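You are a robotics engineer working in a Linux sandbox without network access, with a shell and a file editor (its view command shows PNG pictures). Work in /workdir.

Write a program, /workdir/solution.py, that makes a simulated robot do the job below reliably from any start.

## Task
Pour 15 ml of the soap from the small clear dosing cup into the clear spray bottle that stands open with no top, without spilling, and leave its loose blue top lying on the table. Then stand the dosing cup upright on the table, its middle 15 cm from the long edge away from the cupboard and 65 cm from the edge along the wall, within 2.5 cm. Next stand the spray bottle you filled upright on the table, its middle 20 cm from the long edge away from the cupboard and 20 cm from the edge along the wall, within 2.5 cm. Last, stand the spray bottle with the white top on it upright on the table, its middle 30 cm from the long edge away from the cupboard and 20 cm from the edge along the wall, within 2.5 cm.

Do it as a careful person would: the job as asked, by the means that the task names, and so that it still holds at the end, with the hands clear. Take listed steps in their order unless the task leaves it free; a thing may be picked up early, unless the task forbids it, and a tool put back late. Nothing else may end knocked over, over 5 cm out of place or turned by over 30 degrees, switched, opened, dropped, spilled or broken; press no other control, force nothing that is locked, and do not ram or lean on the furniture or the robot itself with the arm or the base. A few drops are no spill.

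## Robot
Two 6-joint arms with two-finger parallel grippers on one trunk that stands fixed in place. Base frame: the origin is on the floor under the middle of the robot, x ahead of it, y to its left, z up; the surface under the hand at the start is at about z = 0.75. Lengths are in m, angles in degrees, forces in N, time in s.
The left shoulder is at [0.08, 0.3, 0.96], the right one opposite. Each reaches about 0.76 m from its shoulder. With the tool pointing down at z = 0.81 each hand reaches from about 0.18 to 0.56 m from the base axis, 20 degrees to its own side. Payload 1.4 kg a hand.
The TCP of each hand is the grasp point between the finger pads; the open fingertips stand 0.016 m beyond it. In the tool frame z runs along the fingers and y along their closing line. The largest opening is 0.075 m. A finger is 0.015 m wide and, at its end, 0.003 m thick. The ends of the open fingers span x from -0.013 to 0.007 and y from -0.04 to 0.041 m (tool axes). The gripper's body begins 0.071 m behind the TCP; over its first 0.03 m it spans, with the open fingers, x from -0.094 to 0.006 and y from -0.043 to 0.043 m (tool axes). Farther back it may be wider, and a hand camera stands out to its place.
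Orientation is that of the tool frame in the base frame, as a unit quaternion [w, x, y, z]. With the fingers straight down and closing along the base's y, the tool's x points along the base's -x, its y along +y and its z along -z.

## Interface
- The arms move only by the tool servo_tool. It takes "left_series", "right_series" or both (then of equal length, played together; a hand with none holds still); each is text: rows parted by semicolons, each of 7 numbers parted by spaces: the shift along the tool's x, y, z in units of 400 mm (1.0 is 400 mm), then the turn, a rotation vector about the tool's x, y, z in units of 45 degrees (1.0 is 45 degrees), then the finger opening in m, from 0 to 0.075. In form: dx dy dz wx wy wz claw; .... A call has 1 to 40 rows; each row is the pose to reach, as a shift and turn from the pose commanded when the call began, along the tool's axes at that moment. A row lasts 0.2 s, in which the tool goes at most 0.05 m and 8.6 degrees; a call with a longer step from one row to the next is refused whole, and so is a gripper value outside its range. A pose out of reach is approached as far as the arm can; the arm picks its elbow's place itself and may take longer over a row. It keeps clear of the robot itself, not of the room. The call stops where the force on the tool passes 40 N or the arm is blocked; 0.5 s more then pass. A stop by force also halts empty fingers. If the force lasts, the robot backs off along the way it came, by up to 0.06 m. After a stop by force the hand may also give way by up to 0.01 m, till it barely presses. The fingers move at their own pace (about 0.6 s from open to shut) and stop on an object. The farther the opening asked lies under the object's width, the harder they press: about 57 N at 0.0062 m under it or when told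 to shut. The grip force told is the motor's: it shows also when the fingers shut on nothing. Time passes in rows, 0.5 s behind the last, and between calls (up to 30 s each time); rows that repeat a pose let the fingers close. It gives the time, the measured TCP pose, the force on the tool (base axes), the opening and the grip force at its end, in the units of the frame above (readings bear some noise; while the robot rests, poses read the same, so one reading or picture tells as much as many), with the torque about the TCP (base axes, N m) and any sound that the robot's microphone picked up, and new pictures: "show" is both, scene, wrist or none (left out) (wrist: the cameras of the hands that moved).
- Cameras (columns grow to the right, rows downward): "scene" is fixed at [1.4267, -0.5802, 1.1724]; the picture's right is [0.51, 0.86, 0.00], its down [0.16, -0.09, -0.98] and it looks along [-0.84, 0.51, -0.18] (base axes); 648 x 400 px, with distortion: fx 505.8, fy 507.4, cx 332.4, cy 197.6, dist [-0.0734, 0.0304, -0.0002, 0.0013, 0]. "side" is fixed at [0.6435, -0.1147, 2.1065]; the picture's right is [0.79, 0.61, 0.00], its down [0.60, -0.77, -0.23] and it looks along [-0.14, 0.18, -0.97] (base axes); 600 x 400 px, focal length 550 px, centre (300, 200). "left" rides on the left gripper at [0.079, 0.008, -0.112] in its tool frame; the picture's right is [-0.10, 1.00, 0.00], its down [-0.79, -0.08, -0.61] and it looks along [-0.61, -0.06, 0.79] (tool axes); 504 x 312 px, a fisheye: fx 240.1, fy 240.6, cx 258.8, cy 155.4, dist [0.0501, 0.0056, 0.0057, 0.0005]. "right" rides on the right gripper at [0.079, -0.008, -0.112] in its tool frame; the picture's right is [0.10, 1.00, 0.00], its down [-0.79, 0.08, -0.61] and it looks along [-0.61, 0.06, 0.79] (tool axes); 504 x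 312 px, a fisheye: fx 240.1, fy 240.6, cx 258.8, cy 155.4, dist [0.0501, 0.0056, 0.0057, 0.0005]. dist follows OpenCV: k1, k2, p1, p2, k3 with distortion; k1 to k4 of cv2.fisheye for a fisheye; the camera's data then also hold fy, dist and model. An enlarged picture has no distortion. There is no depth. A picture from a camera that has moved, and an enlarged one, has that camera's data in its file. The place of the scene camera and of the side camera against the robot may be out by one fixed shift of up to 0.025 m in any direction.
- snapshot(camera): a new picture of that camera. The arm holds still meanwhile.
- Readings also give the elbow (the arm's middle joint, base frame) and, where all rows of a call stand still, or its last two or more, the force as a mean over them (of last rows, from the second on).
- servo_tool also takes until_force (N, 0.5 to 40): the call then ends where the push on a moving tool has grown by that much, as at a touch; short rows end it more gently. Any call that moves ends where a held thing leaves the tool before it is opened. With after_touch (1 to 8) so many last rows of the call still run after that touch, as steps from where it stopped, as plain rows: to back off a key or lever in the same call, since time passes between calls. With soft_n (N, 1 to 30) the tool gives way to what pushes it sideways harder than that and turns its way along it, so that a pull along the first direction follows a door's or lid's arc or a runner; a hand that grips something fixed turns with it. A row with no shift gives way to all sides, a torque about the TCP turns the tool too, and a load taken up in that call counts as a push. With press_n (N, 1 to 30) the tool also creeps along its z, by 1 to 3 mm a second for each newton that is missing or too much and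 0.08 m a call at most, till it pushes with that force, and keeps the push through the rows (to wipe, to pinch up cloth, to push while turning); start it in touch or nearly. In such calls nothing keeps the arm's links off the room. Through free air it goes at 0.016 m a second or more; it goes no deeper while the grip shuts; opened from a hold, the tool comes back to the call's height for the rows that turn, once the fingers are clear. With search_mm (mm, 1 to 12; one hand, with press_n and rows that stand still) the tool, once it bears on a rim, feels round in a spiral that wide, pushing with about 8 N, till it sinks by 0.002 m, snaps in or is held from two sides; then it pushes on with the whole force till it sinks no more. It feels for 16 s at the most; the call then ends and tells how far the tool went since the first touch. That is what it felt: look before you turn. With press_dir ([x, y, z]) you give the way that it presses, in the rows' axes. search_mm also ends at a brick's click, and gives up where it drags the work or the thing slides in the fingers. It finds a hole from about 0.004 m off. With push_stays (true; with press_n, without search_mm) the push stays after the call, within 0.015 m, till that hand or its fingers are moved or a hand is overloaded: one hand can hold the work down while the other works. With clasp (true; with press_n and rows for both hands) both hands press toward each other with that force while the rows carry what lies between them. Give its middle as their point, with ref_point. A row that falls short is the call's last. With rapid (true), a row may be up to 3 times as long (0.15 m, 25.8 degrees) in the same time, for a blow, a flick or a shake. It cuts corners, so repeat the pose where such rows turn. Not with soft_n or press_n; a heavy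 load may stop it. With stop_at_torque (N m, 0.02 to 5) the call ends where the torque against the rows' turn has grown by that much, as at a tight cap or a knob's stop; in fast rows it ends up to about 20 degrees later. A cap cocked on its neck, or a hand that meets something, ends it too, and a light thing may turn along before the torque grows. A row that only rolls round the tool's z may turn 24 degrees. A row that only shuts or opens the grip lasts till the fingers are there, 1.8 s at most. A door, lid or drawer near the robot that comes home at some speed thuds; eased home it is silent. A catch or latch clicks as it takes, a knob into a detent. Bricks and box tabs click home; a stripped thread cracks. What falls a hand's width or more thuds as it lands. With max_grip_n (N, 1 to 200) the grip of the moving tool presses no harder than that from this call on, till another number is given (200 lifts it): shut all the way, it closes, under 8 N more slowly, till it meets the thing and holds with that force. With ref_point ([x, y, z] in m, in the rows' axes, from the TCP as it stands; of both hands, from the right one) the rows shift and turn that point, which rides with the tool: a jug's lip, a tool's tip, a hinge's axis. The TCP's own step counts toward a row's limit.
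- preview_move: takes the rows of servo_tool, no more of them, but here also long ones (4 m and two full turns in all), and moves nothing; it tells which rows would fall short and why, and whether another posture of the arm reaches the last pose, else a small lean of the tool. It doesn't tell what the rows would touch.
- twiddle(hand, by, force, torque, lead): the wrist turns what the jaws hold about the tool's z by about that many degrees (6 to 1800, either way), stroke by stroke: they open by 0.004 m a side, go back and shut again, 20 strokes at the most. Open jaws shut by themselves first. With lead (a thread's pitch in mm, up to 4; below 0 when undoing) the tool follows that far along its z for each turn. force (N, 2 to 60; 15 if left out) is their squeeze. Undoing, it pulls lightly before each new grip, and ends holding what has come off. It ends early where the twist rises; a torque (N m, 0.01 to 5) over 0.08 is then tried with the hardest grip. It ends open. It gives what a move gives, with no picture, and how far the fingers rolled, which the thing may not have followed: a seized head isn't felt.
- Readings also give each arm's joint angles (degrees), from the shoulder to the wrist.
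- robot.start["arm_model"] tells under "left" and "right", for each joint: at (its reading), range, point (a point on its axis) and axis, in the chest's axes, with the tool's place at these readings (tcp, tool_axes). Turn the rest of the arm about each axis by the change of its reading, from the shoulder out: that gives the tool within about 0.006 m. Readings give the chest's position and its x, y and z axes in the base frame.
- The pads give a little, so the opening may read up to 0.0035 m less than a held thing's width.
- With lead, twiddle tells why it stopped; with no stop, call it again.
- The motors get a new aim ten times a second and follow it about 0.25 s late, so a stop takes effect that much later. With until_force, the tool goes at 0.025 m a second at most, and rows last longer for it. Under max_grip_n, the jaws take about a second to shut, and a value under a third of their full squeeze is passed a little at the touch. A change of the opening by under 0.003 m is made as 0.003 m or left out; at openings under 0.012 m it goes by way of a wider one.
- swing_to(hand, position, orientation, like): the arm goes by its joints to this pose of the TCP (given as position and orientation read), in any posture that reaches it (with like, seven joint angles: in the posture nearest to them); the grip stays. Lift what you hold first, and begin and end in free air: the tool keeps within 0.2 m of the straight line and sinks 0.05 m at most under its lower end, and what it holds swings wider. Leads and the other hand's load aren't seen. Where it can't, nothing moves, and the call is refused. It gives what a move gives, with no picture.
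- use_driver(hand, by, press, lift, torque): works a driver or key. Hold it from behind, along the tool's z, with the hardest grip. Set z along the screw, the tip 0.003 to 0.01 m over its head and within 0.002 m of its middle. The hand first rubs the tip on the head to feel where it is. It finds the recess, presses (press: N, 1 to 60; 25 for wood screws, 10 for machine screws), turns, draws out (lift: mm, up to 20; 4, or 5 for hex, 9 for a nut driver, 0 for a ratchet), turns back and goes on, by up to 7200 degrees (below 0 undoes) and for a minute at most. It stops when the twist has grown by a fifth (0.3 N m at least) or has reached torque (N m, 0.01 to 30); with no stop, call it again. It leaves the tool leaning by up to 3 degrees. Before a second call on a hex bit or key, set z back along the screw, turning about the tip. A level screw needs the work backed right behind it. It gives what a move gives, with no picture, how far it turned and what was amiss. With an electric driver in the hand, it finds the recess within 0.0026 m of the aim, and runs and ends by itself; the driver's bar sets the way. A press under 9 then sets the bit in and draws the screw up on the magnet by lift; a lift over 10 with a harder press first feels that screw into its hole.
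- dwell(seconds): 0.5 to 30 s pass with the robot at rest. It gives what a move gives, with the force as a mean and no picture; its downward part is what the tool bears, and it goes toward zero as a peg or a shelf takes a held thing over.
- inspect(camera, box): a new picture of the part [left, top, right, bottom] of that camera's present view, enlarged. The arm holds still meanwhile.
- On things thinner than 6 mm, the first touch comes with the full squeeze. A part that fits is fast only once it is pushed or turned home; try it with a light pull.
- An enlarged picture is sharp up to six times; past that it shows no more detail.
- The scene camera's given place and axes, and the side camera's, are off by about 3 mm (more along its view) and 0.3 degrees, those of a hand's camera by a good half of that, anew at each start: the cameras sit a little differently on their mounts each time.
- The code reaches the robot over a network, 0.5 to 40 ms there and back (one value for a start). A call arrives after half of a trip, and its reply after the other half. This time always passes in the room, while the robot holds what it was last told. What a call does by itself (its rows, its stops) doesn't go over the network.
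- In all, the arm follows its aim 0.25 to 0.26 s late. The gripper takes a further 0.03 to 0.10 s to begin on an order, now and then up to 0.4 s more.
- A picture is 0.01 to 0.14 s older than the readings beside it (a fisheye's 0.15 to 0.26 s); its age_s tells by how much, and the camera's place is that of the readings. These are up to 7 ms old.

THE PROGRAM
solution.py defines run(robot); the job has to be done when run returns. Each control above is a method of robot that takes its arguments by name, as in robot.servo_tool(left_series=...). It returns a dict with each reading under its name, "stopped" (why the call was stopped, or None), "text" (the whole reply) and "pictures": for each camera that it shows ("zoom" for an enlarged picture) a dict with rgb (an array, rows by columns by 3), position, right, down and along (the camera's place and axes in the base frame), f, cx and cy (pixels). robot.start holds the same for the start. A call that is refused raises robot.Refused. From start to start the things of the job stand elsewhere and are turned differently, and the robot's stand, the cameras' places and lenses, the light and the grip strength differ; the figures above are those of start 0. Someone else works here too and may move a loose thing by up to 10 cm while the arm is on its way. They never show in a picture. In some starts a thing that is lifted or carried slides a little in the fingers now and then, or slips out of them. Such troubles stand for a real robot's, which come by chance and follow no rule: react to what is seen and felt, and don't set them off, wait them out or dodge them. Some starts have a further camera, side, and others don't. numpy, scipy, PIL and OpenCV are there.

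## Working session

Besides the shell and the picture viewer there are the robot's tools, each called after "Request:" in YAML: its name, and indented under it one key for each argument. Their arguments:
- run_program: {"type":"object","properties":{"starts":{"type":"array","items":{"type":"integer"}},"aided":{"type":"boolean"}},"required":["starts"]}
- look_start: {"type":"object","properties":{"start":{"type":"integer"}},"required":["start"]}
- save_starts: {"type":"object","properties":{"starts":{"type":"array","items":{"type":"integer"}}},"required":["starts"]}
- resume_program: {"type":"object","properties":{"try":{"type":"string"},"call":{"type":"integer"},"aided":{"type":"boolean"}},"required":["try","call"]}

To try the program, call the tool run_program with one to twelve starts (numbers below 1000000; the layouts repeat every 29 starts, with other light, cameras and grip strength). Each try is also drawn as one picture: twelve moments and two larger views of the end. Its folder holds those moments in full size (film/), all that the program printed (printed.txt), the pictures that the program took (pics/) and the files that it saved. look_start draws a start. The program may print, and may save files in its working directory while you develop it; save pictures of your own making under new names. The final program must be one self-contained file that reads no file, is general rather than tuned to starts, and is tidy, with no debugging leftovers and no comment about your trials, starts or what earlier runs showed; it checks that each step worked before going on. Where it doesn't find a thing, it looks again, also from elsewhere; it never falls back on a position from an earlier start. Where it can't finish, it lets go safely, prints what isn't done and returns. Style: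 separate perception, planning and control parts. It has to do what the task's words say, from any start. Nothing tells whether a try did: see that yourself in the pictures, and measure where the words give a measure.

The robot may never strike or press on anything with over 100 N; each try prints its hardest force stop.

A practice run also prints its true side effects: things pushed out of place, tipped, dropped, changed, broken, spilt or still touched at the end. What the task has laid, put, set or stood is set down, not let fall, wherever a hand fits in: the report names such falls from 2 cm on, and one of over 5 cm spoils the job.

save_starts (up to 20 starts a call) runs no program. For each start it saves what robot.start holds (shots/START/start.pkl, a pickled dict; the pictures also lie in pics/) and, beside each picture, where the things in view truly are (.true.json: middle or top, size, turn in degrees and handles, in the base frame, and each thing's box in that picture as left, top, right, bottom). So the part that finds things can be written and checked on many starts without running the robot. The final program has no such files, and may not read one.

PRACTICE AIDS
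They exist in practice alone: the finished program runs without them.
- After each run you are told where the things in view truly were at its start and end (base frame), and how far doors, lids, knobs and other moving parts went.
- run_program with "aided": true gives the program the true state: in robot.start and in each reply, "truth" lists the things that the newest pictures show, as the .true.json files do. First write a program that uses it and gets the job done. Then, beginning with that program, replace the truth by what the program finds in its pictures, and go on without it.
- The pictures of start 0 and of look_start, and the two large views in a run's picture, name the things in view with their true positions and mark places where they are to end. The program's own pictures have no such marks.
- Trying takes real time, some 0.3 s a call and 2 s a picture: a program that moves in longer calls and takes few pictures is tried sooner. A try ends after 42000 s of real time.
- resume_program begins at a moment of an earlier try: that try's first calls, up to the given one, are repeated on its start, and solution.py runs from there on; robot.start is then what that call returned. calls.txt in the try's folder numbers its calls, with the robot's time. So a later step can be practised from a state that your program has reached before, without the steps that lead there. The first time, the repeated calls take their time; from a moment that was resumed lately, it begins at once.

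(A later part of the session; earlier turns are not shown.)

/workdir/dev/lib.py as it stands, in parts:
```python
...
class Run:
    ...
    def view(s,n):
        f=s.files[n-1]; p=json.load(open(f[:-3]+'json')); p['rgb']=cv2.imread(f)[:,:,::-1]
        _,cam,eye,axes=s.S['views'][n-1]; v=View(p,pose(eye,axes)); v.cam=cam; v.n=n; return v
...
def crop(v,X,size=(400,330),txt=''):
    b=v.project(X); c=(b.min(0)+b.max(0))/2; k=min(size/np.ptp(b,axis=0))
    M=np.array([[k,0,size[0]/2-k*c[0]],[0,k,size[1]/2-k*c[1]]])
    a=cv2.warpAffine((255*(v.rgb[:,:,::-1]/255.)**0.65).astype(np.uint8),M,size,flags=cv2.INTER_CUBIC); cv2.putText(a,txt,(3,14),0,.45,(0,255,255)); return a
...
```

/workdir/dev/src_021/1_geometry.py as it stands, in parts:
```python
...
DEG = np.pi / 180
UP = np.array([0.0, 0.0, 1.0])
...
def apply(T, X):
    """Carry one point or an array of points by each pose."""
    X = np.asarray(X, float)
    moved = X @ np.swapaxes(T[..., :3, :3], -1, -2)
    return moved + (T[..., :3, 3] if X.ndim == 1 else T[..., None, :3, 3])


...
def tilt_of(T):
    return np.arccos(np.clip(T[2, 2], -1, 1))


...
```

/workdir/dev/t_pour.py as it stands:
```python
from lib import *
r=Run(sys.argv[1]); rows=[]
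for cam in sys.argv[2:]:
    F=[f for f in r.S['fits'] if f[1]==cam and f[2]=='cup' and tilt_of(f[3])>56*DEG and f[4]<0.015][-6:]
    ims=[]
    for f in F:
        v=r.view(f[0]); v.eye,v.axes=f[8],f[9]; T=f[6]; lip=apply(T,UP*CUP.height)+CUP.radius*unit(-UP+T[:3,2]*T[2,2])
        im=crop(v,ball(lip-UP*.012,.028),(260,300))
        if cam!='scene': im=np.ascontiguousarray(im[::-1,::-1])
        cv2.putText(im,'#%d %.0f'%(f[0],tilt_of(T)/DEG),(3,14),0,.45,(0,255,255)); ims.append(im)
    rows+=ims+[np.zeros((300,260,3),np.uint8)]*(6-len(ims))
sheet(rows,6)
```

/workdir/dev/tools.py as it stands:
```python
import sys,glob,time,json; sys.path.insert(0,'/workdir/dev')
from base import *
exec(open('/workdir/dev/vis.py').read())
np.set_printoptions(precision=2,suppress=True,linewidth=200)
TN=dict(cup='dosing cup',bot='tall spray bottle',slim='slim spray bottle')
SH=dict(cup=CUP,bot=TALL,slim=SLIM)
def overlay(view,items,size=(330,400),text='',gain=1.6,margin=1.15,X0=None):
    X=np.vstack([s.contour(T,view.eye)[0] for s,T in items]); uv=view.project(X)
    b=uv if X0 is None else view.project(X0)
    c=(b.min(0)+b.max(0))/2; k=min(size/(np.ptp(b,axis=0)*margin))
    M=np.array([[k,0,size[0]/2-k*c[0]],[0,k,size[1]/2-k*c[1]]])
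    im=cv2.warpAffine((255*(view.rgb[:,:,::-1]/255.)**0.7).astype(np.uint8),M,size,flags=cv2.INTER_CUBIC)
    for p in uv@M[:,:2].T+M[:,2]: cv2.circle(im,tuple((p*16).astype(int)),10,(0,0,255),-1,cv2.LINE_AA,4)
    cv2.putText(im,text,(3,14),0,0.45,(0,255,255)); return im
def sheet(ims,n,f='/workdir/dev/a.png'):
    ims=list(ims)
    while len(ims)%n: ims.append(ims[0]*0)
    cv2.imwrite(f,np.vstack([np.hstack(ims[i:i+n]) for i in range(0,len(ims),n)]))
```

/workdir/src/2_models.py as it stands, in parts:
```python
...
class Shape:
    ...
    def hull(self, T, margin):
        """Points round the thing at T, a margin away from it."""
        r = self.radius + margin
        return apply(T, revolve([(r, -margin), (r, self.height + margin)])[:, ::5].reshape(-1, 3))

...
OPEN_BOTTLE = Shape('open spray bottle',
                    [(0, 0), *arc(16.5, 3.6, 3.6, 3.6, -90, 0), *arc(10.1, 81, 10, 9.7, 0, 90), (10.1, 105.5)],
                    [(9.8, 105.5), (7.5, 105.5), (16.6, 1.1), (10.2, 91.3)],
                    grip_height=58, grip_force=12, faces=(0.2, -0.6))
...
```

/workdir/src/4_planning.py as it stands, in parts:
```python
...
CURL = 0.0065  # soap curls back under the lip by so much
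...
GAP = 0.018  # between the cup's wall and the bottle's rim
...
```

```bash
cd /workdir && awk '/POUR spin/{f=1} f{print} /PUT/{if(f) exit}' runs/023_start301/trace.txt | cut -c1-220
```

```text
  94.8  POUR spin -35 heading 128
  94.8  plan pour 0.03
  94.8  plan carry the dosing cup 0.00
 109.8   move right 22 to [486.  39. 916.] miss [-1.4 -1.1 -2.6] q [ 30.  45.  65.  45.  49. -54.] F [-6. -3. -2.] w 45.9
 109.8    #55 HELD  cup  0.83 vis 0.71 [ 0.2 -1.9 -0.3] [-0.1  0.1 -0. ] tilt 0.8
 114.1   move right 15 to [489.  35. 904.] miss [-1.1 -0.7 -2.8] q [ 42.  45.  64.  48.  90. -61.] F [-4. -4. -2.] w 45.9
 114.1    #56 HELD  cup  0.91 vis 0.71 [ 0.2 -1.8  1. ] [ 0.1  0.1 -0. ] tilt 39.8
 114.1    #57 scene cup  0.68 vis 0.85 [13.7 -6.1  3.8] [-1.2  0.8 -1.1] tilt 40.2
 114.1   learn True [ 6.3 -5.  -0.7] shift [ 6. -2.  1.] twist [ 1.9 -1.4  1.8] vs truth [12.4 -0.  -1.7] tilt 41.1/42 hold [-1.1  0.2 30.5] 39.9
 114.1    #58 side  cup  1.00 vis 0.37 [  2.8   5.9 -18.6] [ 0.3 -0.4  0.4] tilt 41.1
 114.1   learn True [1.9 0.  1.2] shift [ 8. -2.  2.] twist [ 2.1 -1.5  1.7] vs truth [14.4  0.  -0.4] tilt 41.0/42 hold [-1.   0.2 30.4] 40.1
 114.1    #59 left  cup  0.83 vis 0.49 [ 13.7 -12.7  -2.4] [-1.3 -0.9 -0.1] tilt 42.6
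 114.1   learn True [ 0.1 -0.3  0.9] shift [ 5. -1.  2.] twist [ 3.2 -0.8  2.5] vs truth [14.6 -0.4  0.6] tilt 41.7/42 hold [-0.9  0.2 30.5] 40.1
 114.1    #60 right bot  0.91 vis 0.66 [ 2.1 -3.   6.1] [1.2 0.6 0. ] tilt 1.4
 114.1   learn True [-0.2  1.  -0.5] shift [5. 0. 2.] twist [ 2.6 -0.8  0.9] vs truth [14.4 -0.2  0.4] tilt 42.2/42 hold [-0.1  0.2 30.7] 40.0
 114.1    #61 scene bot  0.88 vis 1.00 [ 5.9 -1.3  3.6] [-0.1  0.   0. ] tilt 0.1
 114.1       soap bot scene 0.00 ml
 114.1    #62 left  bot  0.88 vis 1.00 [ 0.4 -0.3 -0.1] [1.1 0.9 0. ] tilt 1.5
 114.1       soap bot left 0.00 ml
 114.1  WATCH lip [-22.7  -2.6  43.1] tilt 42.2 ml 0.00 true [-22.4  -2.4  42.4] 42
 121.0   move right 3 to [489.  37. 894.] miss [-0.8 -1.  -3.3] q [ 45.  46.  65.  47.  97. -62.] F [-5. -5. -1.] w 45.9
 121.0    #63 HELD  cup  0.89 vis 0.71 [-0.  -1.6  1.2] [ 0.1  0.1 -0. ] tilt 49.8
 121.0    #64 scene cup  0.79 vis 0.90 [ 1.3 -0.1 -0.7] [ 0.  -0.2  0.2] tilt 49.8
 121.0   learn True [ 0.7 -0.4 -0.7] shift [ 6. -1.  1.] twist [ 2.7 -1.1  0.7] vs truth [15.  -0.  -0.1] tilt 49.7/49 hold [-0.3  0.2 30.5] 39.8
 121.0    #65 side  cup  0.99 vis 0.41 [ -0.    5.3 -17.1] [-1.5 -0.2 -0.8] tilt 51.0
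 121.0   learn True [-0.6  0.3 -0.3] shift [ 6. -1.  1.] twist [ 2.6 -1.1  0.9] vs truth [14.3  0.3 -0.4] tilt 49.6/49 hold [-0.4  0.2 30.5] 39.7
 121.0    #66 left  cup  0.84 vis 0.45 [ 2.6 -3.9 -0.3] [ 0.1  1.  -0.8] tilt 49.0
 121.0   learn True [-0.1 -0.2  0.4] shift [ 6. -0.  1.] twist [ 2.5 -0.9  1. ] vs truth [14.3 -0.1 -0. ] tilt 49.7/49 hold [-0.3  0.2 30.5] 39.8
 121.0    #67 right bot  0.98 vis 0.50 [ 0.  -5.1  7.2] [0.2 0.6 0. ] tilt 0.6
 121.0   learn True [ 0.2  0.8 -0.7] shift [5. 0. 0.] twist [ 2.7 -0.9  0.9] vs truth [14.3 -1.  -0. ] tilt 49.7/49 hold [ 0.7  0.2 30.5] 39.8
 121.0    #68 scene bot  0.88 vis 0.99 [ 6.2 -1.4  3.8] [-0.1  0.   0. ] tilt 0.1
 121.0       soap bot scene 0.00 ml
 121.0    #69 left  bot  0.88 vis 1.00 [ 0.3 -0.2 -0. ] [1.2 0.9 0. ] tilt 1.5
 121.0       soap bot left 0.00 ml
 121.0  WATCH lip [-13.8   1.3  27.1] tilt 49.7 ml 0.00 true [-12.9   1.   26.9] 49
 126.7   move right 5 to [476.  54. 892.] miss [-0.5 -0.1 -1.9] q [ 49.  48.  62.  48. 103. -60.] F [ -7. -10.  -1.] w 45.9
 126.7    #70 HELD  cup  0.82 vis 0.71 [-0.1 -1.7  1.4] [ 0.1  0.1 -0.1] tilt 54.6
 126.7    #71 scene cup  0.75 vis 0.88 [ 1.1 -0.  -0. ] [ 0.5  0.5 -0.1] tilt 54.0
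 126.7   learn True [ 0.2 -0.  -0.4] shift [ 6. -0.  0.] twist [ 2.6 -1.   1. ] vs truth [15.4  0.2 -0.3] tilt 54.6/54 hold [ 0.6  0.2 30.4] 39.8
 126.7    #72 side  cup  0.90 vis 0.55 [ -0.4   4.1 -12.3] [-1.6 -0.4 -0.8] tilt 56.1
 126.7   learn True [-0.6  0.3 -0.3] shift [ 6.  0. -0.] twist [ 2.5 -1.1  1.1] vs truth [14.8  0.5 -0.6] tilt 54.5/54 hold [ 0.6  0.2 30.3] 39.7
 126.7    #73 left  cup  0.86 vis 0.41 [ 3.1 -3.9  0.4] [-0.3  0.2 -0.5] tilt 54.7
 126.7   learn True [ 0.1 -0.3  0.7] shift [5. 0. 0.] twist [ 2.6 -0.8  1.1] vs truth [14.9  0.   0. ] tilt 54.7/54 hold [ 0.6  0.2 30.5] 39.8
 126.7    #74 right bot  0.96 vis 0.56 [ 0.4 -2.4  0.9] [0.2 0.2 0. ] tilt 0.3
 126.7   learn True [-0.3  0.7 -0.1] shift [5. 1. 0.] twist [ 2.6 -1.1  1.2] vs truth [14.7  0.3 -0.1] tilt 54.6/54 hold [ 1.   0.2 30.8] 39.7
 126.7    #75 scene bot  0.88 vis 0.92 [ 6.6 -1.5  4.2] [-0.1 -0.   0. ] tilt 0.1
 126.7       soap bot scene 0.00 ml
 126.7    #76 left  bot  0.87 vis 1.00 [ 0.3 -0.1 -0. ] [1.1 0.9 0. ] tilt 1.4
 126.7       soap bot left 0.00 ml
 126.7  WATCH lip [ 7.2  0.7 25.2] tilt 54.6 ml 0.00 true [ 7.3  1.4 25. ] 54
 133.9   move right 10 to [476.  55. 893.] miss [-0.3 -0.9 -1.3] q [ 50.  49.  61.  49. 108. -61.] F [-1. -2.  1.] w 45.9
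 135.6    #77 HELD  cup  0.85 vis 0.70 [-0.3 -1.6  1.2] [ 0.1  0.1 -0. ] tilt 58.9
 135.6    #78 scene cup  0.81 vis 0.84 [-1.8 -0.2 -2.3] [ 0.1  0.3 -0.3] tilt 58.8
 135.6   learn True [ 0.1 -0.7 -0.5] shift [ 6. -0.  0.] twist [ 2.5 -1.2  1.3] vs truth [14.1 -0.5 -0.1] tilt 59.0/59 hold [ 0.7  0.2 30.6] 39.6
 135.6    #79 side  cup  0.92 vis 0.55 [-0.2  1.7 -4.9] [-0.7  0.1 -0.8] tilt 59.5
 135.6   learn True [-0.2  0.1 -0.1] shift [ 6. -0.  0.] twist [ 2.5 -1.2  1.3] vs truth [13.9 -0.4 -0.2] tilt 59.0/59 hold [ 0.7  0.2 30.6] 39.5
 135.6    #80 left  cup  0.62 vis 0.45 [ 4.2 -2.7  1.1] [ 1.2  1.4 -0.7] tilt 57.2
 135.6   learn True [ 0.2 -0.1  0.6] shift [6. 0. 1.] twist [ 2.5 -1.   1.4] vs truth [14.1 -0.6  0.3] tilt 58.9/59 hold [ 0.8  0.2 30.7] 39.7
 135.6    #81 right bot  0.98 vis 0.53 [ 0.1 -1.4  2.2] [-0.2  0.2  0. ] tilt 0.3
 135.6   learn True [-0.1  0.3 -0.1] shift [6. 0. 0.] twist [ 2.5 -1.1  1.4] vs truth [14.  -0.5  0.2] tilt 58.9/59 hold [ 1.   0.2 30.9] 39.7
 135.6    #82 scene bot  0.88 vis 0.94 [ 6.7 -1.5  4.2] [-0.1 -0.   0. ] tilt 0.1
 135.6       soap bot scene 0.00 ml
 135.6    #83 left  bot  0.87 vis 1.00 [ 0.4 -0.3 -0.1] [1.1 0.9 0. ] tilt 1.5
 135.6       soap bot left 0.00 ml
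 135.6  WATCH lip [ 5.8  1.  24. ] tilt 58.9 ml 0.00 true [ 6.1  0.7 23.5] 59
 142.7   move right 10 to [475.  56. 893.] miss [0.5 0.2 0.3] q [ 52.  51.  60.  50. 113. -62.] F [ 0. -0.  1.] w 45.9
 144.4    #84 HELD  cup  0.89 vis 0.71 [-0.3 -1.4  1.2] [ 0.1  0.1 -0. ] tilt 63.6
 144.4    #85 scene cup  0.83 vis 0.87 [-0.5 -0.3 -1.5] [ 0.5  0.7 -0.6] tilt 62.9
 144.4   learn True [ 0.1 -0.6 -0.5] shift [ 6. -0.  0.] twist [ 2.4 -1.2  1.6] vs truth [14.4  0.2 -0.3] tilt 63.6/63 hold [ 0.7  0.2 30.6] 39.7
 144.4    #86 side  cup  0.89 vis 0.69 [-0.4  0.4 -0.2] [ 0.1  0.5 -0.8] tilt 63.2
 144.4   learn True [-0.3  0.2 -0.1] shift [ 6. -0.  0.] twist [ 2.3 -1.2  1.7] vs truth [14.1  0.4 -0.5] tilt 63.5/63 hold [ 0.7  0.2 30.6] 39.7
 144.4    #87 left  cup  0.76 vis 0.37 [-10.3  -6.    7. ] [1.7 0.2 1.7] tilt 62.0
 144.4   learn True [-4.5 -9.9  4.6] shift [ 3. -5.  5.] twist [1.5 0.3 1.8] vs truth [  9.4 -10.2   4.9] tilt 62.5/63 hold [ 1.8  0.2 30.5] 41.8
 144.4    #88 right bot  0.96 vis 0.54 [ -5.3 -13.2   5.1] [-0.3  0.5  0. ] tilt 0.6
 144.4   learn True [ 1.7  4.3 -1.9] shift [ 2. -5.  2.] twist [ 3.3 -0.9  4.5] vs truth [10.2 -9.   5.4] tilt 61.7/63 hold [ 5.8  0.2 31.1] 41.1
 144.4    #89 scene bot  0.85 vis 1.00 [ 6.4 -1.5  4. ] [-0.1  0.   0. ] tilt 0.1
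 144.4       soap bot scene 0.00 ml
 144.4    #90 left  bot  0.88 vis 1.00 [ 0.5 -0.4 -0.2] [1.2 0.9 0. ] tilt 1.5
 144.4       soap bot left 0.00 ml
 144.4  WATCH lip [ 1.8  7.2 30.5] tilt 61.7 ml 0.00 true [ 6.4 -1.3 24.9] 63
 151.9   move right 14 to [476.  60. 890.] miss [-0.   0.3 -0.7] q [ 53.  57.  52.  55. 118. -64.] F [-4. -6. -0.] w 45.9
 153.6    #91 HELD  cup  0.87 vis 0.71 [-0.4 -1.3  1.3] [ 0.1  0.1 -0. ] tilt 68.8
 153.6    #92 scene cup  0.82 vis 0.85 [ 0.2  8.7 -9. ] [-0.8 -0.2 -0.9] tilt 68.5
 153.6   learn True [ 3.   7.6 -6.2] shift [ 6. -2. -2.] twist [ 3.5 -2.4  4.7] vs truth [13.6 -0.5 -0.7] tilt 68.0/69 hold [ 4.7  0.2 31.3] 39.3
 153.6    #93 side  cup  0.83 vis 0.72 [0.1 0.1 1.5] [-0.8 -0.5 -0.3] tilt 68.9
 153.6   learn True [0.1 0.2 0.2] shift [ 5. -2. -2.] twist [ 3.7 -2.4  4.7] vs truth [13.7 -0.2 -0.6] tilt 68.3/69 hold [ 4.6  0.2 31.3] 39.0
 153.6    #94 right bot  0.95 vis 0.47 [1.7 6.1 8.8] [ 1.2 -0.2  0. ] tilt 1.2
 153.6   learn True [ 0.3 -1.2 -1.1] shift [ 8.  3. -4.] twist [ 1.7 -0.7  2. ] vs truth [13.5 -0.3 -0.9] tilt 69.0/69 hold [ 4.7  0.2 29.9] 40.4
 153.6    #95 scene bot  0.66 vis 0.76 [ 6.9 -1.7  4.7] [-0.  0.  0.] tilt 0.0
 153.6       soap bot scene 5.05 ml
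 153.6    #96 left  bot  0.66 vis 1.00 [-4.5  4.6  2.7] [-0.7 -1.2  0. ] tilt 1.4
 153.6       soap bot left 3.18 ml
 153.6  WATCH lip [11.1 -6.3 14.2] tilt 69.0 ml 3.18 true [10.9 -6.9 14.8] 69
 161.3   move right 10 to [475.  59. 891.] miss [ 0.  -1.  -2.3] q [ 54.  53.  59.  49. 122. -63.] F [-1. -3. -1.] w 45.9
 163.0    #97 HELD  cup  0.88 vis 0.71 [-0.3 -1.2  1.2] [ 0.1  0.1 -0.1] tilt 73.1
 163.0    #98 scene cup  0.87 vis 0.83 [-1.1 -0.1 -0.9] [ 0.5  0.7 -0.9] tilt 71.8
 163.0   learn True [-0.1 -0.4 -0.1] shift [ 8.  3. -4.] twist [ 1.5 -0.5  2.3] vs truth [13.4 -0.2 -1.1] tilt 72.4/73 hold [ 4.5  0.2 29.8] 40.6
 163.0    #99 side  cup  0.85 vis 0.72 [ 0.4 -0.3  2. ] [ 0.1  0.4 -0.6] tilt 72.1
 163.0   learn True [0.3 0.1 0.2] shift [ 9.  4. -3.] twist [ 1.5 -0.5  2.4] vs truth [13.8 -0.1 -0.9] tilt 72.4/73 hold [ 4.5  0.2 29.8] 40.6
 163.0    #100 right bot  0.81 vis 0.45 [ 0.2 -0.3  0.1] [0.1 0.5 0. ] tilt 0.5
 163.0   learn True [-0.2  0.3  0.1] shift [ 8.  4. -4.] twist [ 1.5 -0.4  2.4] vs truth [13.7 -0.1 -0.9] tilt 72.4/73 hold [ 4.5  0.2 30.1] 40.7
 163.0    #101 scene bot  0.66 vis 0.95 [ 8.5 -1.9  5.2] [-0.  0.  0.] tilt 0.0
 163.0       soap bot scene 10.90 ml
 163.0    #102 left  bot  0.69 vis 1.00 [-4.8  5.   3. ] [-0.3 -0.9  0. ] tilt 1.0
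 163.0       soap bot left 8.56 ml
 163.0  WATCH lip [ 5.6  0.4 19.3] tilt 72.4 ml 8.56 true [ 5.3  0.2 20. ] 73
 169.4   move right 10 to [474.  60. 892.] miss [ 0.2 -0.2 -0.4] q [ 55.  55.  58.  50. 127. -64.] F [-3. -7. -0.] w 45.9
 171.0    #103 HELD  cup  0.91 vis 0.71 [-0.4 -1.1  1.3] [ 0.1  0.1 -0. ] tilt 77.8
 171.0    #104 scene cup  0.90 vis 0.81 [-2.4 -0.7 -1.3] [ 0.7  0.8 -1.2] tilt 76.1
 171.0   learn True [-0.4 -0.9  0.2] shift [ 8.  4. -3.] twist [ 1.3 -0.1  2.7] vs truth [13.6  0.2 -1.3] tilt 77.0/78 hold [ 4.2  0.2 30.1] 40.9
 171.0    #105 side  cup  0.80 vis 0.78 [-0.1 -2.3 10.4] [2.5 1.8 0.4] tilt 73.9
 171.0   learn True [0.  0.5 0. ] shift [ 9.  5. -3.] twist [1.2 0.1 2.9] vs truth [13.6  0.6 -1.2] tilt 76.4/78 hold [ 4.4  0.2 30.1] 41.5
 171.0    #106 right bot  0.87 vis 0.38 [-0.2 -0.1 -0.1] [-0.   0.1  0. ] tilt 0.1
 171.0   learn True [ 0.1 -0.   0. ] shift [ 9.  5. -3.] twist [1.2 0.1 2.9] vs truth [13.6  0.6 -1.2] tilt 76.5/78 hold [ 4.4  0.2 30.1] 41.5
 171.0    #107 scene bot  0.69 vis 0.99 [ 9.7 -2.1  6. ] [-0.  0.  0.] tilt 0.0
 171.0       soap bot scene 12.53 ml
 171.0    #108 left  bot  0.68 vis 0.94 [-5.1  5.2  3.2] [-0.5 -1.1  0. ] tilt 1.3
 171.0       soap bot left 10.31 ml
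 171.0  WATCH lip [ 6.4  0.3 19.9] tilt 76.5 ml 10.31 true [ 5.5  0.4 20.9] 77
 176.0   move right 4 to [474.  60. 892.] miss [ 1.1  1.9 -0.7] q [ 56.  55.  57.  50. 128. -64.] F [1. 2. 1.] w 45.9
 177.7    #109 HELD  cup  0.90 vis 0.71 [-0.4 -1.1  1.3] [ 0.1  0.1 -0. ] tilt 79.4
 177.7    #110 scene cup  0.91 vis 0.81 [-2.7 -0.1 -1.8] [ 0.1  0.3 -0.9] tilt 77.7
 177.7   learn True [-0.1 -0.4  0. ] shift [ 9.  5. -3.] twist [1.1 0.2 3.1] vs truth [13.6 -0.  -0.5] tilt 78.0/79 hold [ 4.2  0.2 30.1] 41.5
 177.7    #111 side  cup  0.79 vis 0.86 [ 0.4 -3.3  9.6] [-0.6 -0.4 -0.4] tilt 78.7
 177.7   learn True [ 0.2 -0.1  0.2] shift [ 9.  5. -3.] twist [1.2 0.1 3. ] vs truth [13.8 -0.1 -0.4] tilt 78.1/79 hold [ 4.1  0.2 30.2] 41.4
 177.7    #112 right bot  0.88 vis 0.40 [0.5 0.2 0.2] [-0.2  0.3  0. ] tilt 0.3
 177.7   learn True [-0.1  0.1  0. ] shift [ 9.  5. -3.] twist [1.1 0.1 3. ] vs truth [13.8 -0.1 -0.4] tilt 78.1/79 hold [ 4.1  0.2 30.2] 41.4
 177.7    #113 scene bot  0.72 vis 0.96 [10.2 -2.1  6.3] [-0.  0.  0.] tilt 0.0
 177.7       soap bot scene 13.70 ml
 177.7    #114 left  bot  0.77 vis 0.65 [-8.   7.8 18. ] [ 0.1 -0.3  0. ] tilt 0.3
 177.7  WATCH lip [ 6.9 -2.  18.9] tilt 78.1 ml 13.70 true [ 6.7 -2.2 19. ] 79
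 183.4   move right 9 to [478.  59. 893.] miss [-0.4 -0.3 -3.7] q [ 52.  50.  61.  48. 113. -63.] F [ 2.  4. -0.] w 45.9
 192.1   move right 24 to [474.  61. 916.] miss [-0.3 -1.1  1.2] q [ 32.  43.  67.  42.  49. -53.] F [-2.  1.  2.] w 45.9
 192.1 PUT
```

```bash
cd /workdir && awk '/POUR spin/{f=1} f{print} /PUT/{if(f) exit}' runs/023_start302/trace.txt | grep -v 'soap' | cut -c1-200
```

```text
 101.1  POUR spin -25 heading 109
 101.1  plan pour 0.04
 101.1  plan carry the dosing cup 0.08
 111.5   move right 16 to [481. -57. 917.] miss [-0.7 -1.2 -1.8] q [ 18.  34.  83.  36.  44. -58.] F [ 4.  0. -0.] w 44.9
 111.5    #55 HELD  cup  0.81 vis 0.76 [ 0.1 -2.9  0.1] [ 0.5  0.  -0. ] tilt 1.4
 116.7   move right 15 to [483. -62. 904.] miss [-0.8 -0.4 -1.5] q [ 31.  38.  74.  48.  85. -63.] F [-4. -4. -1.] w 44.9
 116.7    #56 HELD  cup  0.77 vis 0.82 [-1.8 -2.4  1.5] [0.7 0.2 0.1] tilt 37.8
 116.7    #57 left  cup  0.84 vis 0.49 [ 12.7 -15.5  -1.3] [ 0.1  1.6 -1.2] tilt 38.9
 116.7   learn True [ 2.8 -2.3  2.1] shift [-14.   4.   3.] twist [0.2 1.9 3.2] vs truth [-13.1   5.6   0.5] tilt 40.3/39 hold [ 2.3 -1.9 31.5] 39.6
 116.7    #58 right bot  0.84 vis 0.61 [  2.2 -14.    5.7] [0.2 0.8 0. ] tilt 0.9
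 116.7   learn True [-3.9  6.5  0.6] shift [-19.   9.   3.] twist [1.1 1.2 4.6] vs truth [-17.4  11.3   1.8] tilt 39.8/39 hold [ 3.5 -1.9 31.4] 39.3
 116.7    #59 left  bot  0.87 vis 1.00 [-1.3  1.6  0.5] [0.2 0.3 0. ] tilt 0.4
 116.7  WATCH lip [-10.    0.4  47.9] tilt 39.8 ml 0.00 true [-10.9   0.1  45.9] 39
 121.9   move right 3 to [483. -61. 893.] miss [-0.9 -0.9 -1.2] q [ 34.  41.  71.  50.  94. -65.] F [-5. -4. -1.] w 44.9
 121.9    #60 HELD  cup  0.76 vis 0.83 [-1.9 -2.1  1.6] [0.7 0.2 0.1] tilt 47.5
 121.9    #61 left  cup  0.82 vis 0.51 [  9.7 -13.2  -4.1] [-0.6  0.3 -0.5] tilt 50.0
 121.9   learn True [-0.2 -0.1 -0.2] shift [-19.   9.   3.] twist [1.  1.2 4.6] vs truth [-18.1  11.5   1.6] tilt 49.8/49 hold [ 3.4 -1.9 31.4] 39.0
 121.9    #62 right bot  0.88 vis 0.39 [-0.8  1.7 -7.2] [-0.3 -0.4  0. ] tilt 0.5
 121.9   learn True [0.3 0.3 0.1] shift [-19.   8.   3.] twist [1.1 0.9 5. ] vs truth [-17.9  11.6   1.6] tilt 49.4/49 hold [ 3.5 -1.9 31.6] 38.9
 121.9    #63 left  bot  0.87 vis 1.00 [-1.4  1.8  0.5] [0.  0.1 0. ] tilt 0.1
 121.9  WATCH lip [-14.    0.8  29.9] tilt 49.4 ml 0.00 true [-15.4   0.2  28.1] 49
 126.0   move right 5 to [476. -41. 891.] miss [-0.7 -0.5 -1.4] q [ 38.  44.  67.  53. 100. -63.] F [-6. -6. -1.] w 44.9
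 126.0    #64 HELD  cup  0.76 vis 0.83 [-1.9 -2.1  1.7] [0.6 0.2 0.1] tilt 51.8
 126.0    #65 left  cup  0.82 vis 0.40 [ 14.7 -17.2  -5.6] [ 0.1 -0.4  0.5] tilt 54.1
 126.0   learn True [ 1.   0.5 -0.1] shift [-19.   8.   3.] twist [1.2 0.6 4.4] vs truth [-16.4  11.6   2.4] tilt 54.1/54 hold [ 3.6 -1.9 31.7] 38.8
 126.0    #66 right bot  0.89 vis 0.41 [ 0.6 -0.1  1.5] [-0.3 -0.8  0. ] tilt 0.8
 126.0   learn True [-0.2  0.  -0.2] shift [-18.   8.   3.] twist [0.9 0.6 4.5] vs truth [-16.6  11.5   2.2] tilt 54.0/54 hold [ 3.8 -1.9 31.7] 38.8
 126.0    #67 left  bot  0.87 vis 1.00 [-1.4  1.7  0.5] [0.1 0.2 0. ] tilt 0.2
 126.0  WATCH lip [ 6.3  0.4 25.9] tilt 54.0 ml 0.00 true [ 5.5  0.8 23.4] 54
 131.2   move right 10 to [476. -40. 892.] miss [-1.2 -0.7 -1.1] q [ 39.  46.  65.  55. 105. -62.] F [-4. -5. -1.] w 44.9
 132.9    #68 HELD  cup  0.77 vis 0.82 [-1.9 -1.9  1.7] [0.6 0.2 0.1] tilt 56.5
 132.9    #69 left  cup  0.82 vis 0.44 [ 3.  -3.5 -1.8] [ 1.5 -0.7  1.8] tilt 57.7
 132.9   learn True [ 0.2 -0.1 -0.5] shift [-18.   7.   3.] twist [0.9 0.2 4.2] vs truth [-16.9  11.5   1.4] tilt 58.5/58 hold [ 3.8 -1.9 31.8] 38.9
 132.9    #70 right bot  0.89 vis 0.35 [-0.2  0.   0.5] [-0.2 -0.4  0. ] tilt 0.5
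 132.9   learn True [ 0.2 -0.1 -0.1] shift [-17.   6.   3.] twist [0.9 0.1 4.2] vs truth [-16.7  11.3   1.3] tilt 58.5/58 hold [ 3.9 -1.9 31.8] 38.9
 132.9    #71 left  bot  0.87 vis 1.00 [-1.5  1.9  0.6] [0.1 0.2 0. ] tilt 0.2
 132.9  WATCH lip [ 5.8  1.4 24.3] tilt 58.5 ml 0.00 true [ 5.2  1.8 22.7] 58
 138.6   move right 11 to [475. -39. 892.] miss [0.  0.7 0.2] q [ 41.  49.  61.  57. 110. -61.] F [2. 1. 0.] w 44.9
 140.3    #72 HELD  cup  0.81 vis 0.82 [-1.8 -1.6  1.7] [0.6 0.1 0.2] tilt 61.1
 140.3    #73 side  cup  0.90 vis 0.36 [  6.7   0.2 -25.7] [-2.  -0.2 -0.9] tilt 65.3
 140.3   learn True [-1.  -0.4 -0.2] shift [-18.   6.   3.] twist [0.7 0.3 4.6] vs truth [-17.2  11.5   0.8] tilt 63.3/63 hold [ 3.7 -1.9 31.6] 39.0
 140.3    #74 left  cup  0.60 vis 0.36 [ 14.4 -18.1  -6.6] [-1.2 -0.4 -0. ] tilt 64.6
 140.3   learn True [ 0.2  0.1 -0.7] shift [-18.   6.   2.] twist [ 0.7 -0.   4.4] vs truth [-17.   11.6   0.1] tilt 63.3/63 hold [ 3.7 -1.9 31.5] 38.7
 140.3    #75 right bot  0.95 vis 0.35 [-0.8 -0.1  1.1] [-0.3 -0.2  0. ] tilt 0.4
 140.3   learn True [ 0.3 -0.1 -0.1] shift [-18.   5.   2.] twist [ 0.8 -0.   4.6] vs truth [-16.8  11.6   0.1] tilt 63.3/63 hold [ 3.8 -1.9 31.3] 38.7
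 140.3    #76 left  bot  0.88 vis 1.00 [-1.4  1.6  0.5] [0.2 0.2 0. ] tilt 0.3
 140.3  WATCH lip [ 7.2 -0.  23.3] tilt 63.3 ml 0.00 true [ 6.3  0.3 23. ] 63
 146.1   move right 10 to [475. -39. 892.] miss [-0.2  0.4 -0.9] q [ 43.  51.  58.  60. 114. -61.] F [-5. -6. -0.] w 44.9
 147.8    #77 HELD  cup  0.80 vis 0.82 [-1.9 -1.6  1.8] [0.6 0.2 0.1] tilt 65.7
 147.8    #78 side  cup  0.98 vis 0.30 [  6.9   0.5 -23.6] [-1.9 -0.6 -0.1] tilt 70.1
 147.8   learn True [-0.3 -0.1 -0.1] shift [-18.   5.   2.] twist [ 0.8 -0.   4.7] vs truth [-17.1  10.4   0.1] tilt 68.1/68 hold [ 3.7 -1.9 31.2] 38.7
 147.8    #79 left  cup  0.64 vis 0.44 [ 9.4  5.5 -4.8] [-5.1 -1.6 -0.5] tilt 73.5
 147.8   learn True [ 0.5  0.3 -1.6] shift [-17.   4.   2.] twist [ 0.8 -0.7  4.4] vs truth [-16.6  10.9  -1.4] tilt 68.4/68 hold [ 3.6 -1.9 31. ] 37.8
 147.8    #80 left  bot  0.79 vis 1.00 [-1.9  2.4  0.8] [-0.1 -0.1  0. ] tilt 0.1
 147.8  WATCH lip [ 7.3 -0.1 20. ] tilt 68.4 ml 4.11 true [ 7.1  0.3 21.1] 68
 152.9   move right 9 to [475. -38. 893.] miss [-0.2  0.1 -0.1] q [ 44.  53.  56.  63. 118. -60.] F [-6. -6. -1.] w 44.9
 154.7    #81 HELD  cup  0.83 vis 0.82 [-1.9 -1.4  1.8] [0.6 0.2 0.2] tilt 68.9
 154.7 TROUBLE the cup is not seen over the bottle
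 157.7   move right 9 to [475. -41. 894.] miss [-1.   0.  -2.3] q [ 39.  46.  64.  56. 104. -61.] F [8. 8. 0.] w 44.9
 166.0   move right 22 to [474. -37. 917.] miss [ 0.3 -0.2 -0.7] q [ 20.  35.  83.  34.  45. -57.] F [0. 0. 3.] w 44.9
 166.0 SURVEY
 166.0 LET_GO
 166.0  plan stand the dosing cup 0.12
 166.0 PUT
```

```bash
cd /workdir && awk '/POUR spin/{f++} f==2{print} /PUT/{if(f==2) exit}' runs/023_start302/trace.txt | grep -v 'soap' | cut -c1-200; cd dev; python3 t_pour.py '023*t302' left side
```

```text
 242.4  POUR spin -25 heading 119
 242.4  plan pour 0.00
 242.4  plan carry the dosing cup 0.01
 252.4   move right 18 to [487. -56. 918.] miss [ 0.9 -0.1 -0.3] q [ 19.  47.  58.  62.  47. -74.] F [-0. -0. -1.] w 45.3
 252.4    #145 HELD  cup  0.81 vis 0.75 [0.2 0.  0.1] [-0.2 -0.1 -0. ] tilt 0.6
 257.4   move right 19 to [488. -58. 906.] miss [-0.2  0.6 -0.4] q [ 36.  44.  64.  56. 100. -72.] F [1. 0. 1.] w 45.3
 257.4    #146 HELD  cup  0.90 vis 0.75 [-0.2 -0.   0.1] [ 0.  0. -0.] tilt 50.1
 257.4    #147 scene cup  0.74 vis 0.90 [5.7 3.  2.1] [-0.   0.7 -0.7] tilt 50.5
 257.4   learn True [0.9 3.  0.5] shift [-21.   4.   2.] twist [ 0.9 -0.7  5. ] vs truth [-21.5  10.7  -1.8] tilt 50.5/51 hold [ 0.5 -2.8 32.6] 44.6
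 257.4    #148 left  cup  0.73 vis 0.36 [ 14.1 -15.5  -0.5] [0.4 0.2 0. ] tilt 50.0
 257.4   learn True [ 3.4 -0.4  1.9] shift [-20.   4.   3.] twist [ 1.8 -0.3  6.1] vs truth [-18.2  10.2   0.2] tilt 50.7/51 hold [ 0.6 -2.8 32.5] 44.6
 257.4    #149 right bot  0.91 vis 0.37 [ 3.7 -5.2 23.4] [ 1.5 -0.2  0. ] tilt 1.5
 257.4   learn True [-0.3  0.9 -1.6] shift [-20.   8.   1.] twist [0.9 0.7 3.9] vs truth [-18.7  10.4  -0. ] tilt 51.5/51 hold [ 1.9 -2.8 32. ] 45.1
 257.4    #150 scene bot  0.86 vis 1.00 [ 3.8 -0.4  1.5] [-0.1  0.   0. ] tilt 0.1
 257.4    #151 left  bot  0.80 vis 1.00 [-1.9  2.   0.7] [-0.8 -0.3  0. ] tilt 0.9
 257.4  WATCH lip [-12.3  -4.8  42.1] tilt 51.5 ml 7.27 true [-12.7  -5.9  41.8] 51
 261.5   move right 3 to [488. -56. 896.] miss [-0.3  0.3  0.9] q [ 39.  45.  67.  53. 109. -71.] F [3. 2. 2.] w 45.3
 261.5    #152 HELD  cup  0.91 vis 0.76 [-0.1  0.  -0. ] [0. 0. 0.] tilt 60.3
 261.5    #153 scene cup  0.79 vis 0.88 [-0.4  0.6 -1.1] [ 1.2  2.2 -2.4] tilt 58.6
 261.5   learn True [-0.3  0.2 -0.9] shift [-18.   8.   1.] twist [0.4 0.6 4.6] vs truth [-18.5  10.9  -0.8] tilt 60.0/60 hold [ 1.7 -2.8 31.7] 45.4
 261.5    #154 side  cup  0.87 vis 0.43 [  9.4  -0.1 -23.8] [-1.9 -0.6 -0.7] tilt 62.0
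 261.5   learn True [ 1.  -0.   0.4] shift [-17.   8.   1.] twist [0.5 0.6 4.5] vs truth [-17.5  10.9  -0.4] tilt 60.1/60 hold [ 1.7 -2.8 31.8] 45.3
 261.5    #155 left  cup  0.63 vis 0.54 [-20.3  24.1   7.5] [-1.1  0.  -0.9] tilt 61.1
 261.5   learn True [-0.4 -0.2  0.3] shift [-17.   9.   1.] twist [0.2 0.9 4.9] vs truth [-18.   10.6  -0.1] tilt 60.2/60 hold [ 1.7 -2.8 31.8] 45.3
 261.5    #156 scene bot  0.85 vis 1.00 [ 3.5 -0.4  1.4] [-0.1  0.   0. ] tilt 0.1
 261.5    #157 left  bot  0.78 vis 1.00 [-1.8  1.9  0.6] [-0.8 -0.4  0. ] tilt 0.9
 261.5  WATCH lip [-12.8  -0.6  27.9] tilt 60.2 ml 7.27 true [-13.   -1.   27.7] 60
 267.3   move right 5 to [477. -38. 894.] miss [0.  0.4 1.2] q [ 43.  47.  65.  54. 115. -70.] F [-2. -3. -1.] w 45.3
 267.3    #158 HELD  cup  0.90 vis 0.75 [-0.2 -0.   0.1] [ 0.1  0.  -0. ] tilt 65.2
 267.3    #159 scene cup  0.84 vis 0.86 [-0.1  0.3 -1. ] [ 0.5  0.7 -0.7] tilt 64.6
 267.3   learn True [ 0.1  0.1 -0.8] shift [-16.   9.   1.] twist [0.1 0.7 5. ] vs truth [-18.   11.   -0.2] tilt 65.2/65 hold [ 1.6 -2.8 31.7] 45.3
 267.3    #160 side  cup  0.95 vis 0.29 [  8.1   0.8 -23.5] [-1.4 -0.9  0.2] tilt 66.8
 267.3   learn True [0.3 0.1 0.1] shift [-16.   9.   1.] twist [0.2 0.7 4.9] vs truth [-17.7  11.   -0. ] tilt 65.2/65 hold [ 1.6 -2.8 31.7] 45.3
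 267.3    #161 left  cup  0.67 vis 0.52 [-18.8  22.1   7.4] [ 1.3  1.1 -0.6] tilt 63.6
 267.3   learn True [-0.2 -0.2  0.3] shift [-16.   9.   1.] twist [0.1 0.8 5. ] vs truth [-17.8  10.8   0.3] tilt 65.2/65 hold [ 1.7 -2.8 31.7] 45.4
 267.3    #162 scene bot  0.86 vis 1.00 [ 3.7 -0.4  1.5] [-0.1  0.   0. ] tilt 0.1
 267.3    #163 left  bot  0.79 vis 1.00 [-1.9  2.1  0.7] [-0.9 -0.4  0. ] tilt 1.0
 267.3  WATCH lip [ 7.  -0.3 24.4] tilt 65.2 ml 7.27 true [ 6.6 -0.5 23.9] 65
 273.9   move right 11 to [477. -37. 895.] miss [-0.2  1.3  3.2] q [ 44.  49.  65.  54. 120. -69.] F [1. 1. 3.] w 45.3
 275.6    #164 HELD  cup  0.91 vis 0.75 [-0.2  0.  -0. ] [0.1 0.  0. ] tilt 69.9
 275.6    #165 scene cup  0.86 vis 0.86 [-1.1  0.1 -0.8] [ 0.3  0.5 -0.7] tilt 69.5
 275.6   learn True [ 0.   0.  -0.2] shift [-16.   9.   1.] twist [0.  0.7 5.1] vs truth [-17.8  10.7  -0.5] tilt 69.9/70 hold [ 1.6 -2.8 31.7] 45.4
 275.6    #166 left  cup  0.85 vis 0.26 [11.2  4.1 11.2] [1.7 0.6 0.8] tilt 68.1
 275.6   learn True [10.1  3.2 10.1] shift [-12.  10.   8.] twist [2.5 1.1 4.5] vs truth [-7.7 14.  10.1] tilt 70.1/70 hold [ 2.2 -2.8 31.4] 46.7
 275.6    #167 right bot  0.37 vis 1.00 [14.5  1.9 20.3] [-1.2  0.2  0. ] tilt 1.3
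 275.6    #168 scene bot  0.85 vis 1.00 [ 3.8 -0.4  1.5] [-0.1  0.   0. ] tilt 0.1
 275.6    #169 left  bot  0.79 vis 1.00 [-1.7  1.7  0.6] [-0.6 -0.2  0. ] tilt 0.6
 275.6  WATCH lip [  5.8 -10.6  35.5] tilt 70.1 ml 7.27 true [ 7.7 -0.3 25.2] 70
 282.8   move right 12 to [476. -36. 895.] miss [-0.1  1.   0.6] q [ 46.  52.  63.  58. 125. -66.] F [-4. -7.  0.] w 45.3
 284.5    #170 HELD  cup  0.90 vis 0.76 [-0.1  0.  -0.1] [0.  0.  0.1] tilt 75.8
 284.5    #171 scene cup  0.85 vis 0.90 [-10.7  -3.  -11.1] [ 0.2  1.  -2.9] tilt 74.1
 284.5   learn True [ 3.8 -4.  -5. ] shift [-6.  6.  5.] twist [1.6 0.4 5.2] vs truth [-4.6  9.6  5.1] tilt 74.1/75 hold [ 1.9 -2.8 31.3] 46.2
 284.5    #172 side  cup  0.96 vis 0.25 [ -5.9   2.3 -30.6] [ 0.1 -0.8  2.5] tilt 74.4
 284.5   learn True [-13.1  -0.1  -4.8] shift [-15.   6.   4.] twist [-0.1 -0.5  5.4] vs truth [-18.3  10.2   0.6] tilt 73.5/75 hold [ 1.9 -2.8 30.3] 45.4
 284.5    #173 scene bot  0.83 vis 1.00 [ 5.8 -0.5  2.4] [-0.1  0.   0. ] tilt 0.1
 284.5    #174 left  bot  0.65 vis 0.99 [-2.6  2.8  1.1] [-0.5 -0.2  0. ] tilt 0.5
 284.5  WATCH lip [10.   9.4 12.2] tilt 73.5 ml 8.21 true [ 9.9  8.6 11.4] 75
 290.1   move right 10 to [476. -36. 895.] miss [ 0.3  1.6 -0.5] q [ 47.  53.  62.  57. 129. -68.] F [-4. -6.  2.] w 45.3
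 292.1    #175 HELD  cup  0.91 vis 0.76 [-0.1  0.  -0. ] [0.1 0.  0.1] tilt 77.3
 292.1    #176 scene cup  0.88 vis 0.86 [-1.8  0.2 -1.5] [-0.6 -0.2 -0.7] tilt 78.1
 292.1   learn True [ 0.1  0.1 -0.7] shift [-14.   6.   4.] twist [-0.2 -0.6  5.5] vs truth [-17.4  11.1  -0.6] tilt 77.5/79 hold [ 1.9 -2.8 30.2] 45.1
 292.1    #177 side  cup  0.93 vis 0.45 [-2.3 -0.9  4.7] [-1.  -0.6  0.4] tilt 78.7
 292.1   learn True [-0.5 -0.2 -0.2] shift [-15.   5.   4.] twist [-0.2 -0.6  5.5] vs truth [-17.9  10.9  -0.8] tilt 77.7/79 hold [ 1.9 -2.8 30.1] 45.0
 292.1    #178 scene bot  0.82 vis 1.00 [ 6.7 -0.6  2.7] [-0.1  0.   0. ] tilt 0.1
 292.1    #179 left  bot  0.54 vis 1.00 [-4.8  5.2  2.1] [-1.  -0.5  0. ] tilt 1.1
 292.1  WATCH lip [ 8.1 -1.  18.7] tilt 77.7 ml 13.24 true [ 7.6 -1.2 19.2] 79
 297.2   move right 9 to [479. -38. 895.] miss [ 0.3  1.2 -0.2] q [ 42.  47.  66.  53. 114. -70.] F [ 6.  7. -0.] w 45.3
 305.4   move right 24 to [477. -37. 916.] miss [-0.  -0.7 -0.2] q [ 21.  43.  66.  55.  48. -72.] F [-5. -1.  0.] w 45.3
 305.4 PUT
```

View /workdir/dev/a.png

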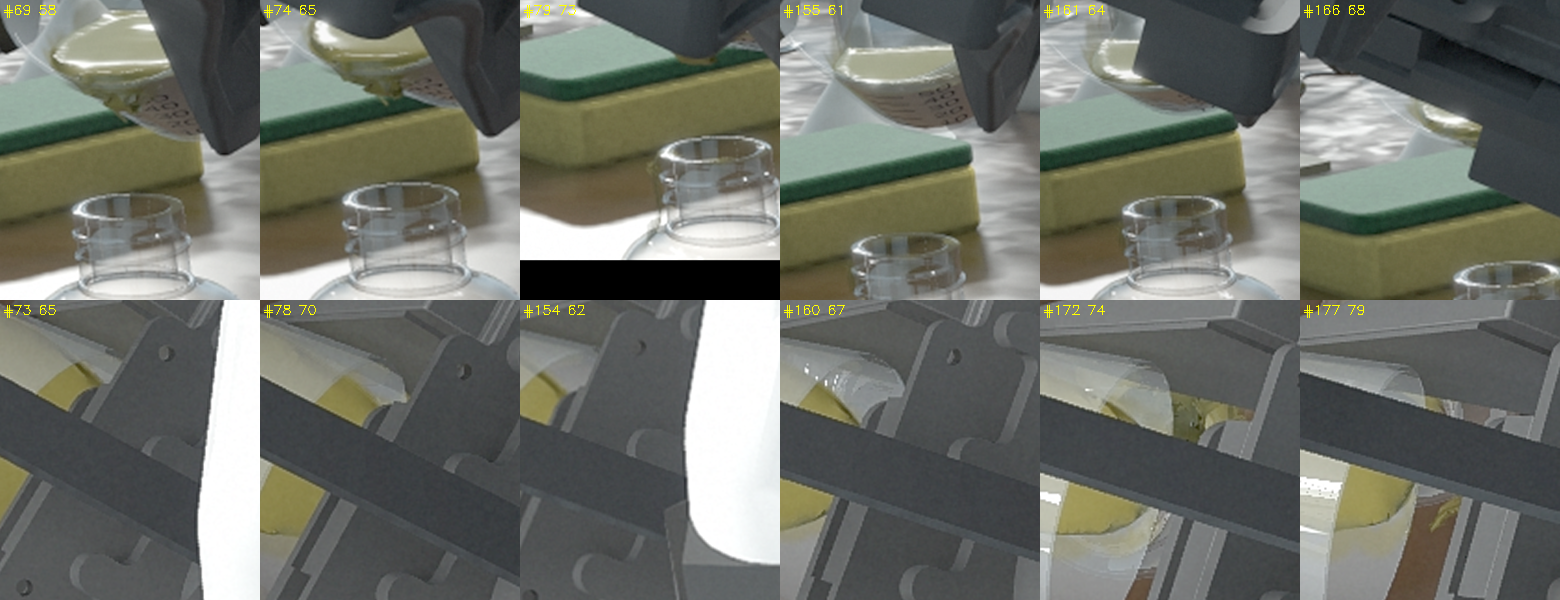

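```bash
cd /workdir
cd dev; cat t_soap.py; cat > t_bot.py <<'E'
from lib import *
# bottle after the pour and at the end
ims=[]
for g in sys.argv[1:]:
    r=Run(g)
    last=max(f[0] for f in r.S['fits'] if f[2]=='cup' and tilt_of(f[3])>56*DEG)
    F=[f for f in r.S['fits'] if f[2]=='bot' and f[1]!='side' and f[0]>last]
    for f in [F[i] for i in np.linspace(0,len(F)-1,8).astype(int)]:
        v=r.view(f[0]); v.eye,v.axes=f[8],f[9]
        im=crop(v,np.vstack([OPEN_BOTTLE.hull(f[6],.002),apply(f[6],UP*.13)]),(200,380))
        if v.axes[2,1]>0: im=np.ascontiguousarray(im[::-1,::-1])
        cv2.putText(im,'%s #%d %s'%(g[-3:],f[0],f[1]),(3,14),0,.45,(0,0,255)); ims.append(im)
sheet(ims,8)
E
python3 t_bot.py '023*t0' '023*t309' '023*t314'
```

```text
from lib import *
def prof(found,shape):
    levels, band = np.arange(-0.002, 0.046, 0.0001), 10
    angles = heading_of(-apply(inv(found.pose), found.view.eye)) + np.linspace(-55, 55, 45) * DEG
    r = shape.bore_at(levels)[:, None]
    shores = np.dstack([r * np.cos(angles), r * np.sin(angles), levels[:, None] + 0 * angles])
    green = np.median(found.view.sample(found.view.tint([-1, 2, -1]), apply(found.pose, shores)), 1)
    drop = np.convolve(green, np.repeat([-1, 1], band) / band, 'valid')
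    i=drop.argmax()
    return shape.volume_at(levels[i + band] - MENISCUS), drop.max()
for d in sorted(glob.glob('/workdir/runs/%s*'%sys.argv[1])):
    r=Run(d.split('/')[-1]); out=[]
    for f in r.S['fits']:
        if f[4]==0.008 and f[1]!='side' and f[2]=='cup' and f[0]>22:
            v=r.view(f[0]); ml,c=prof(Fit(f[6],0,0,v),SN[f[2]])
            out.append('#%d%s %.1f(%.3f %.2f e%.0f)'%(f[0],f[1][0],ml,c,f[7],np.arcsin(unit(v.eye-f[6][:3,3])[2])/DEG))
    print(d.split('start')[1],*out)
```

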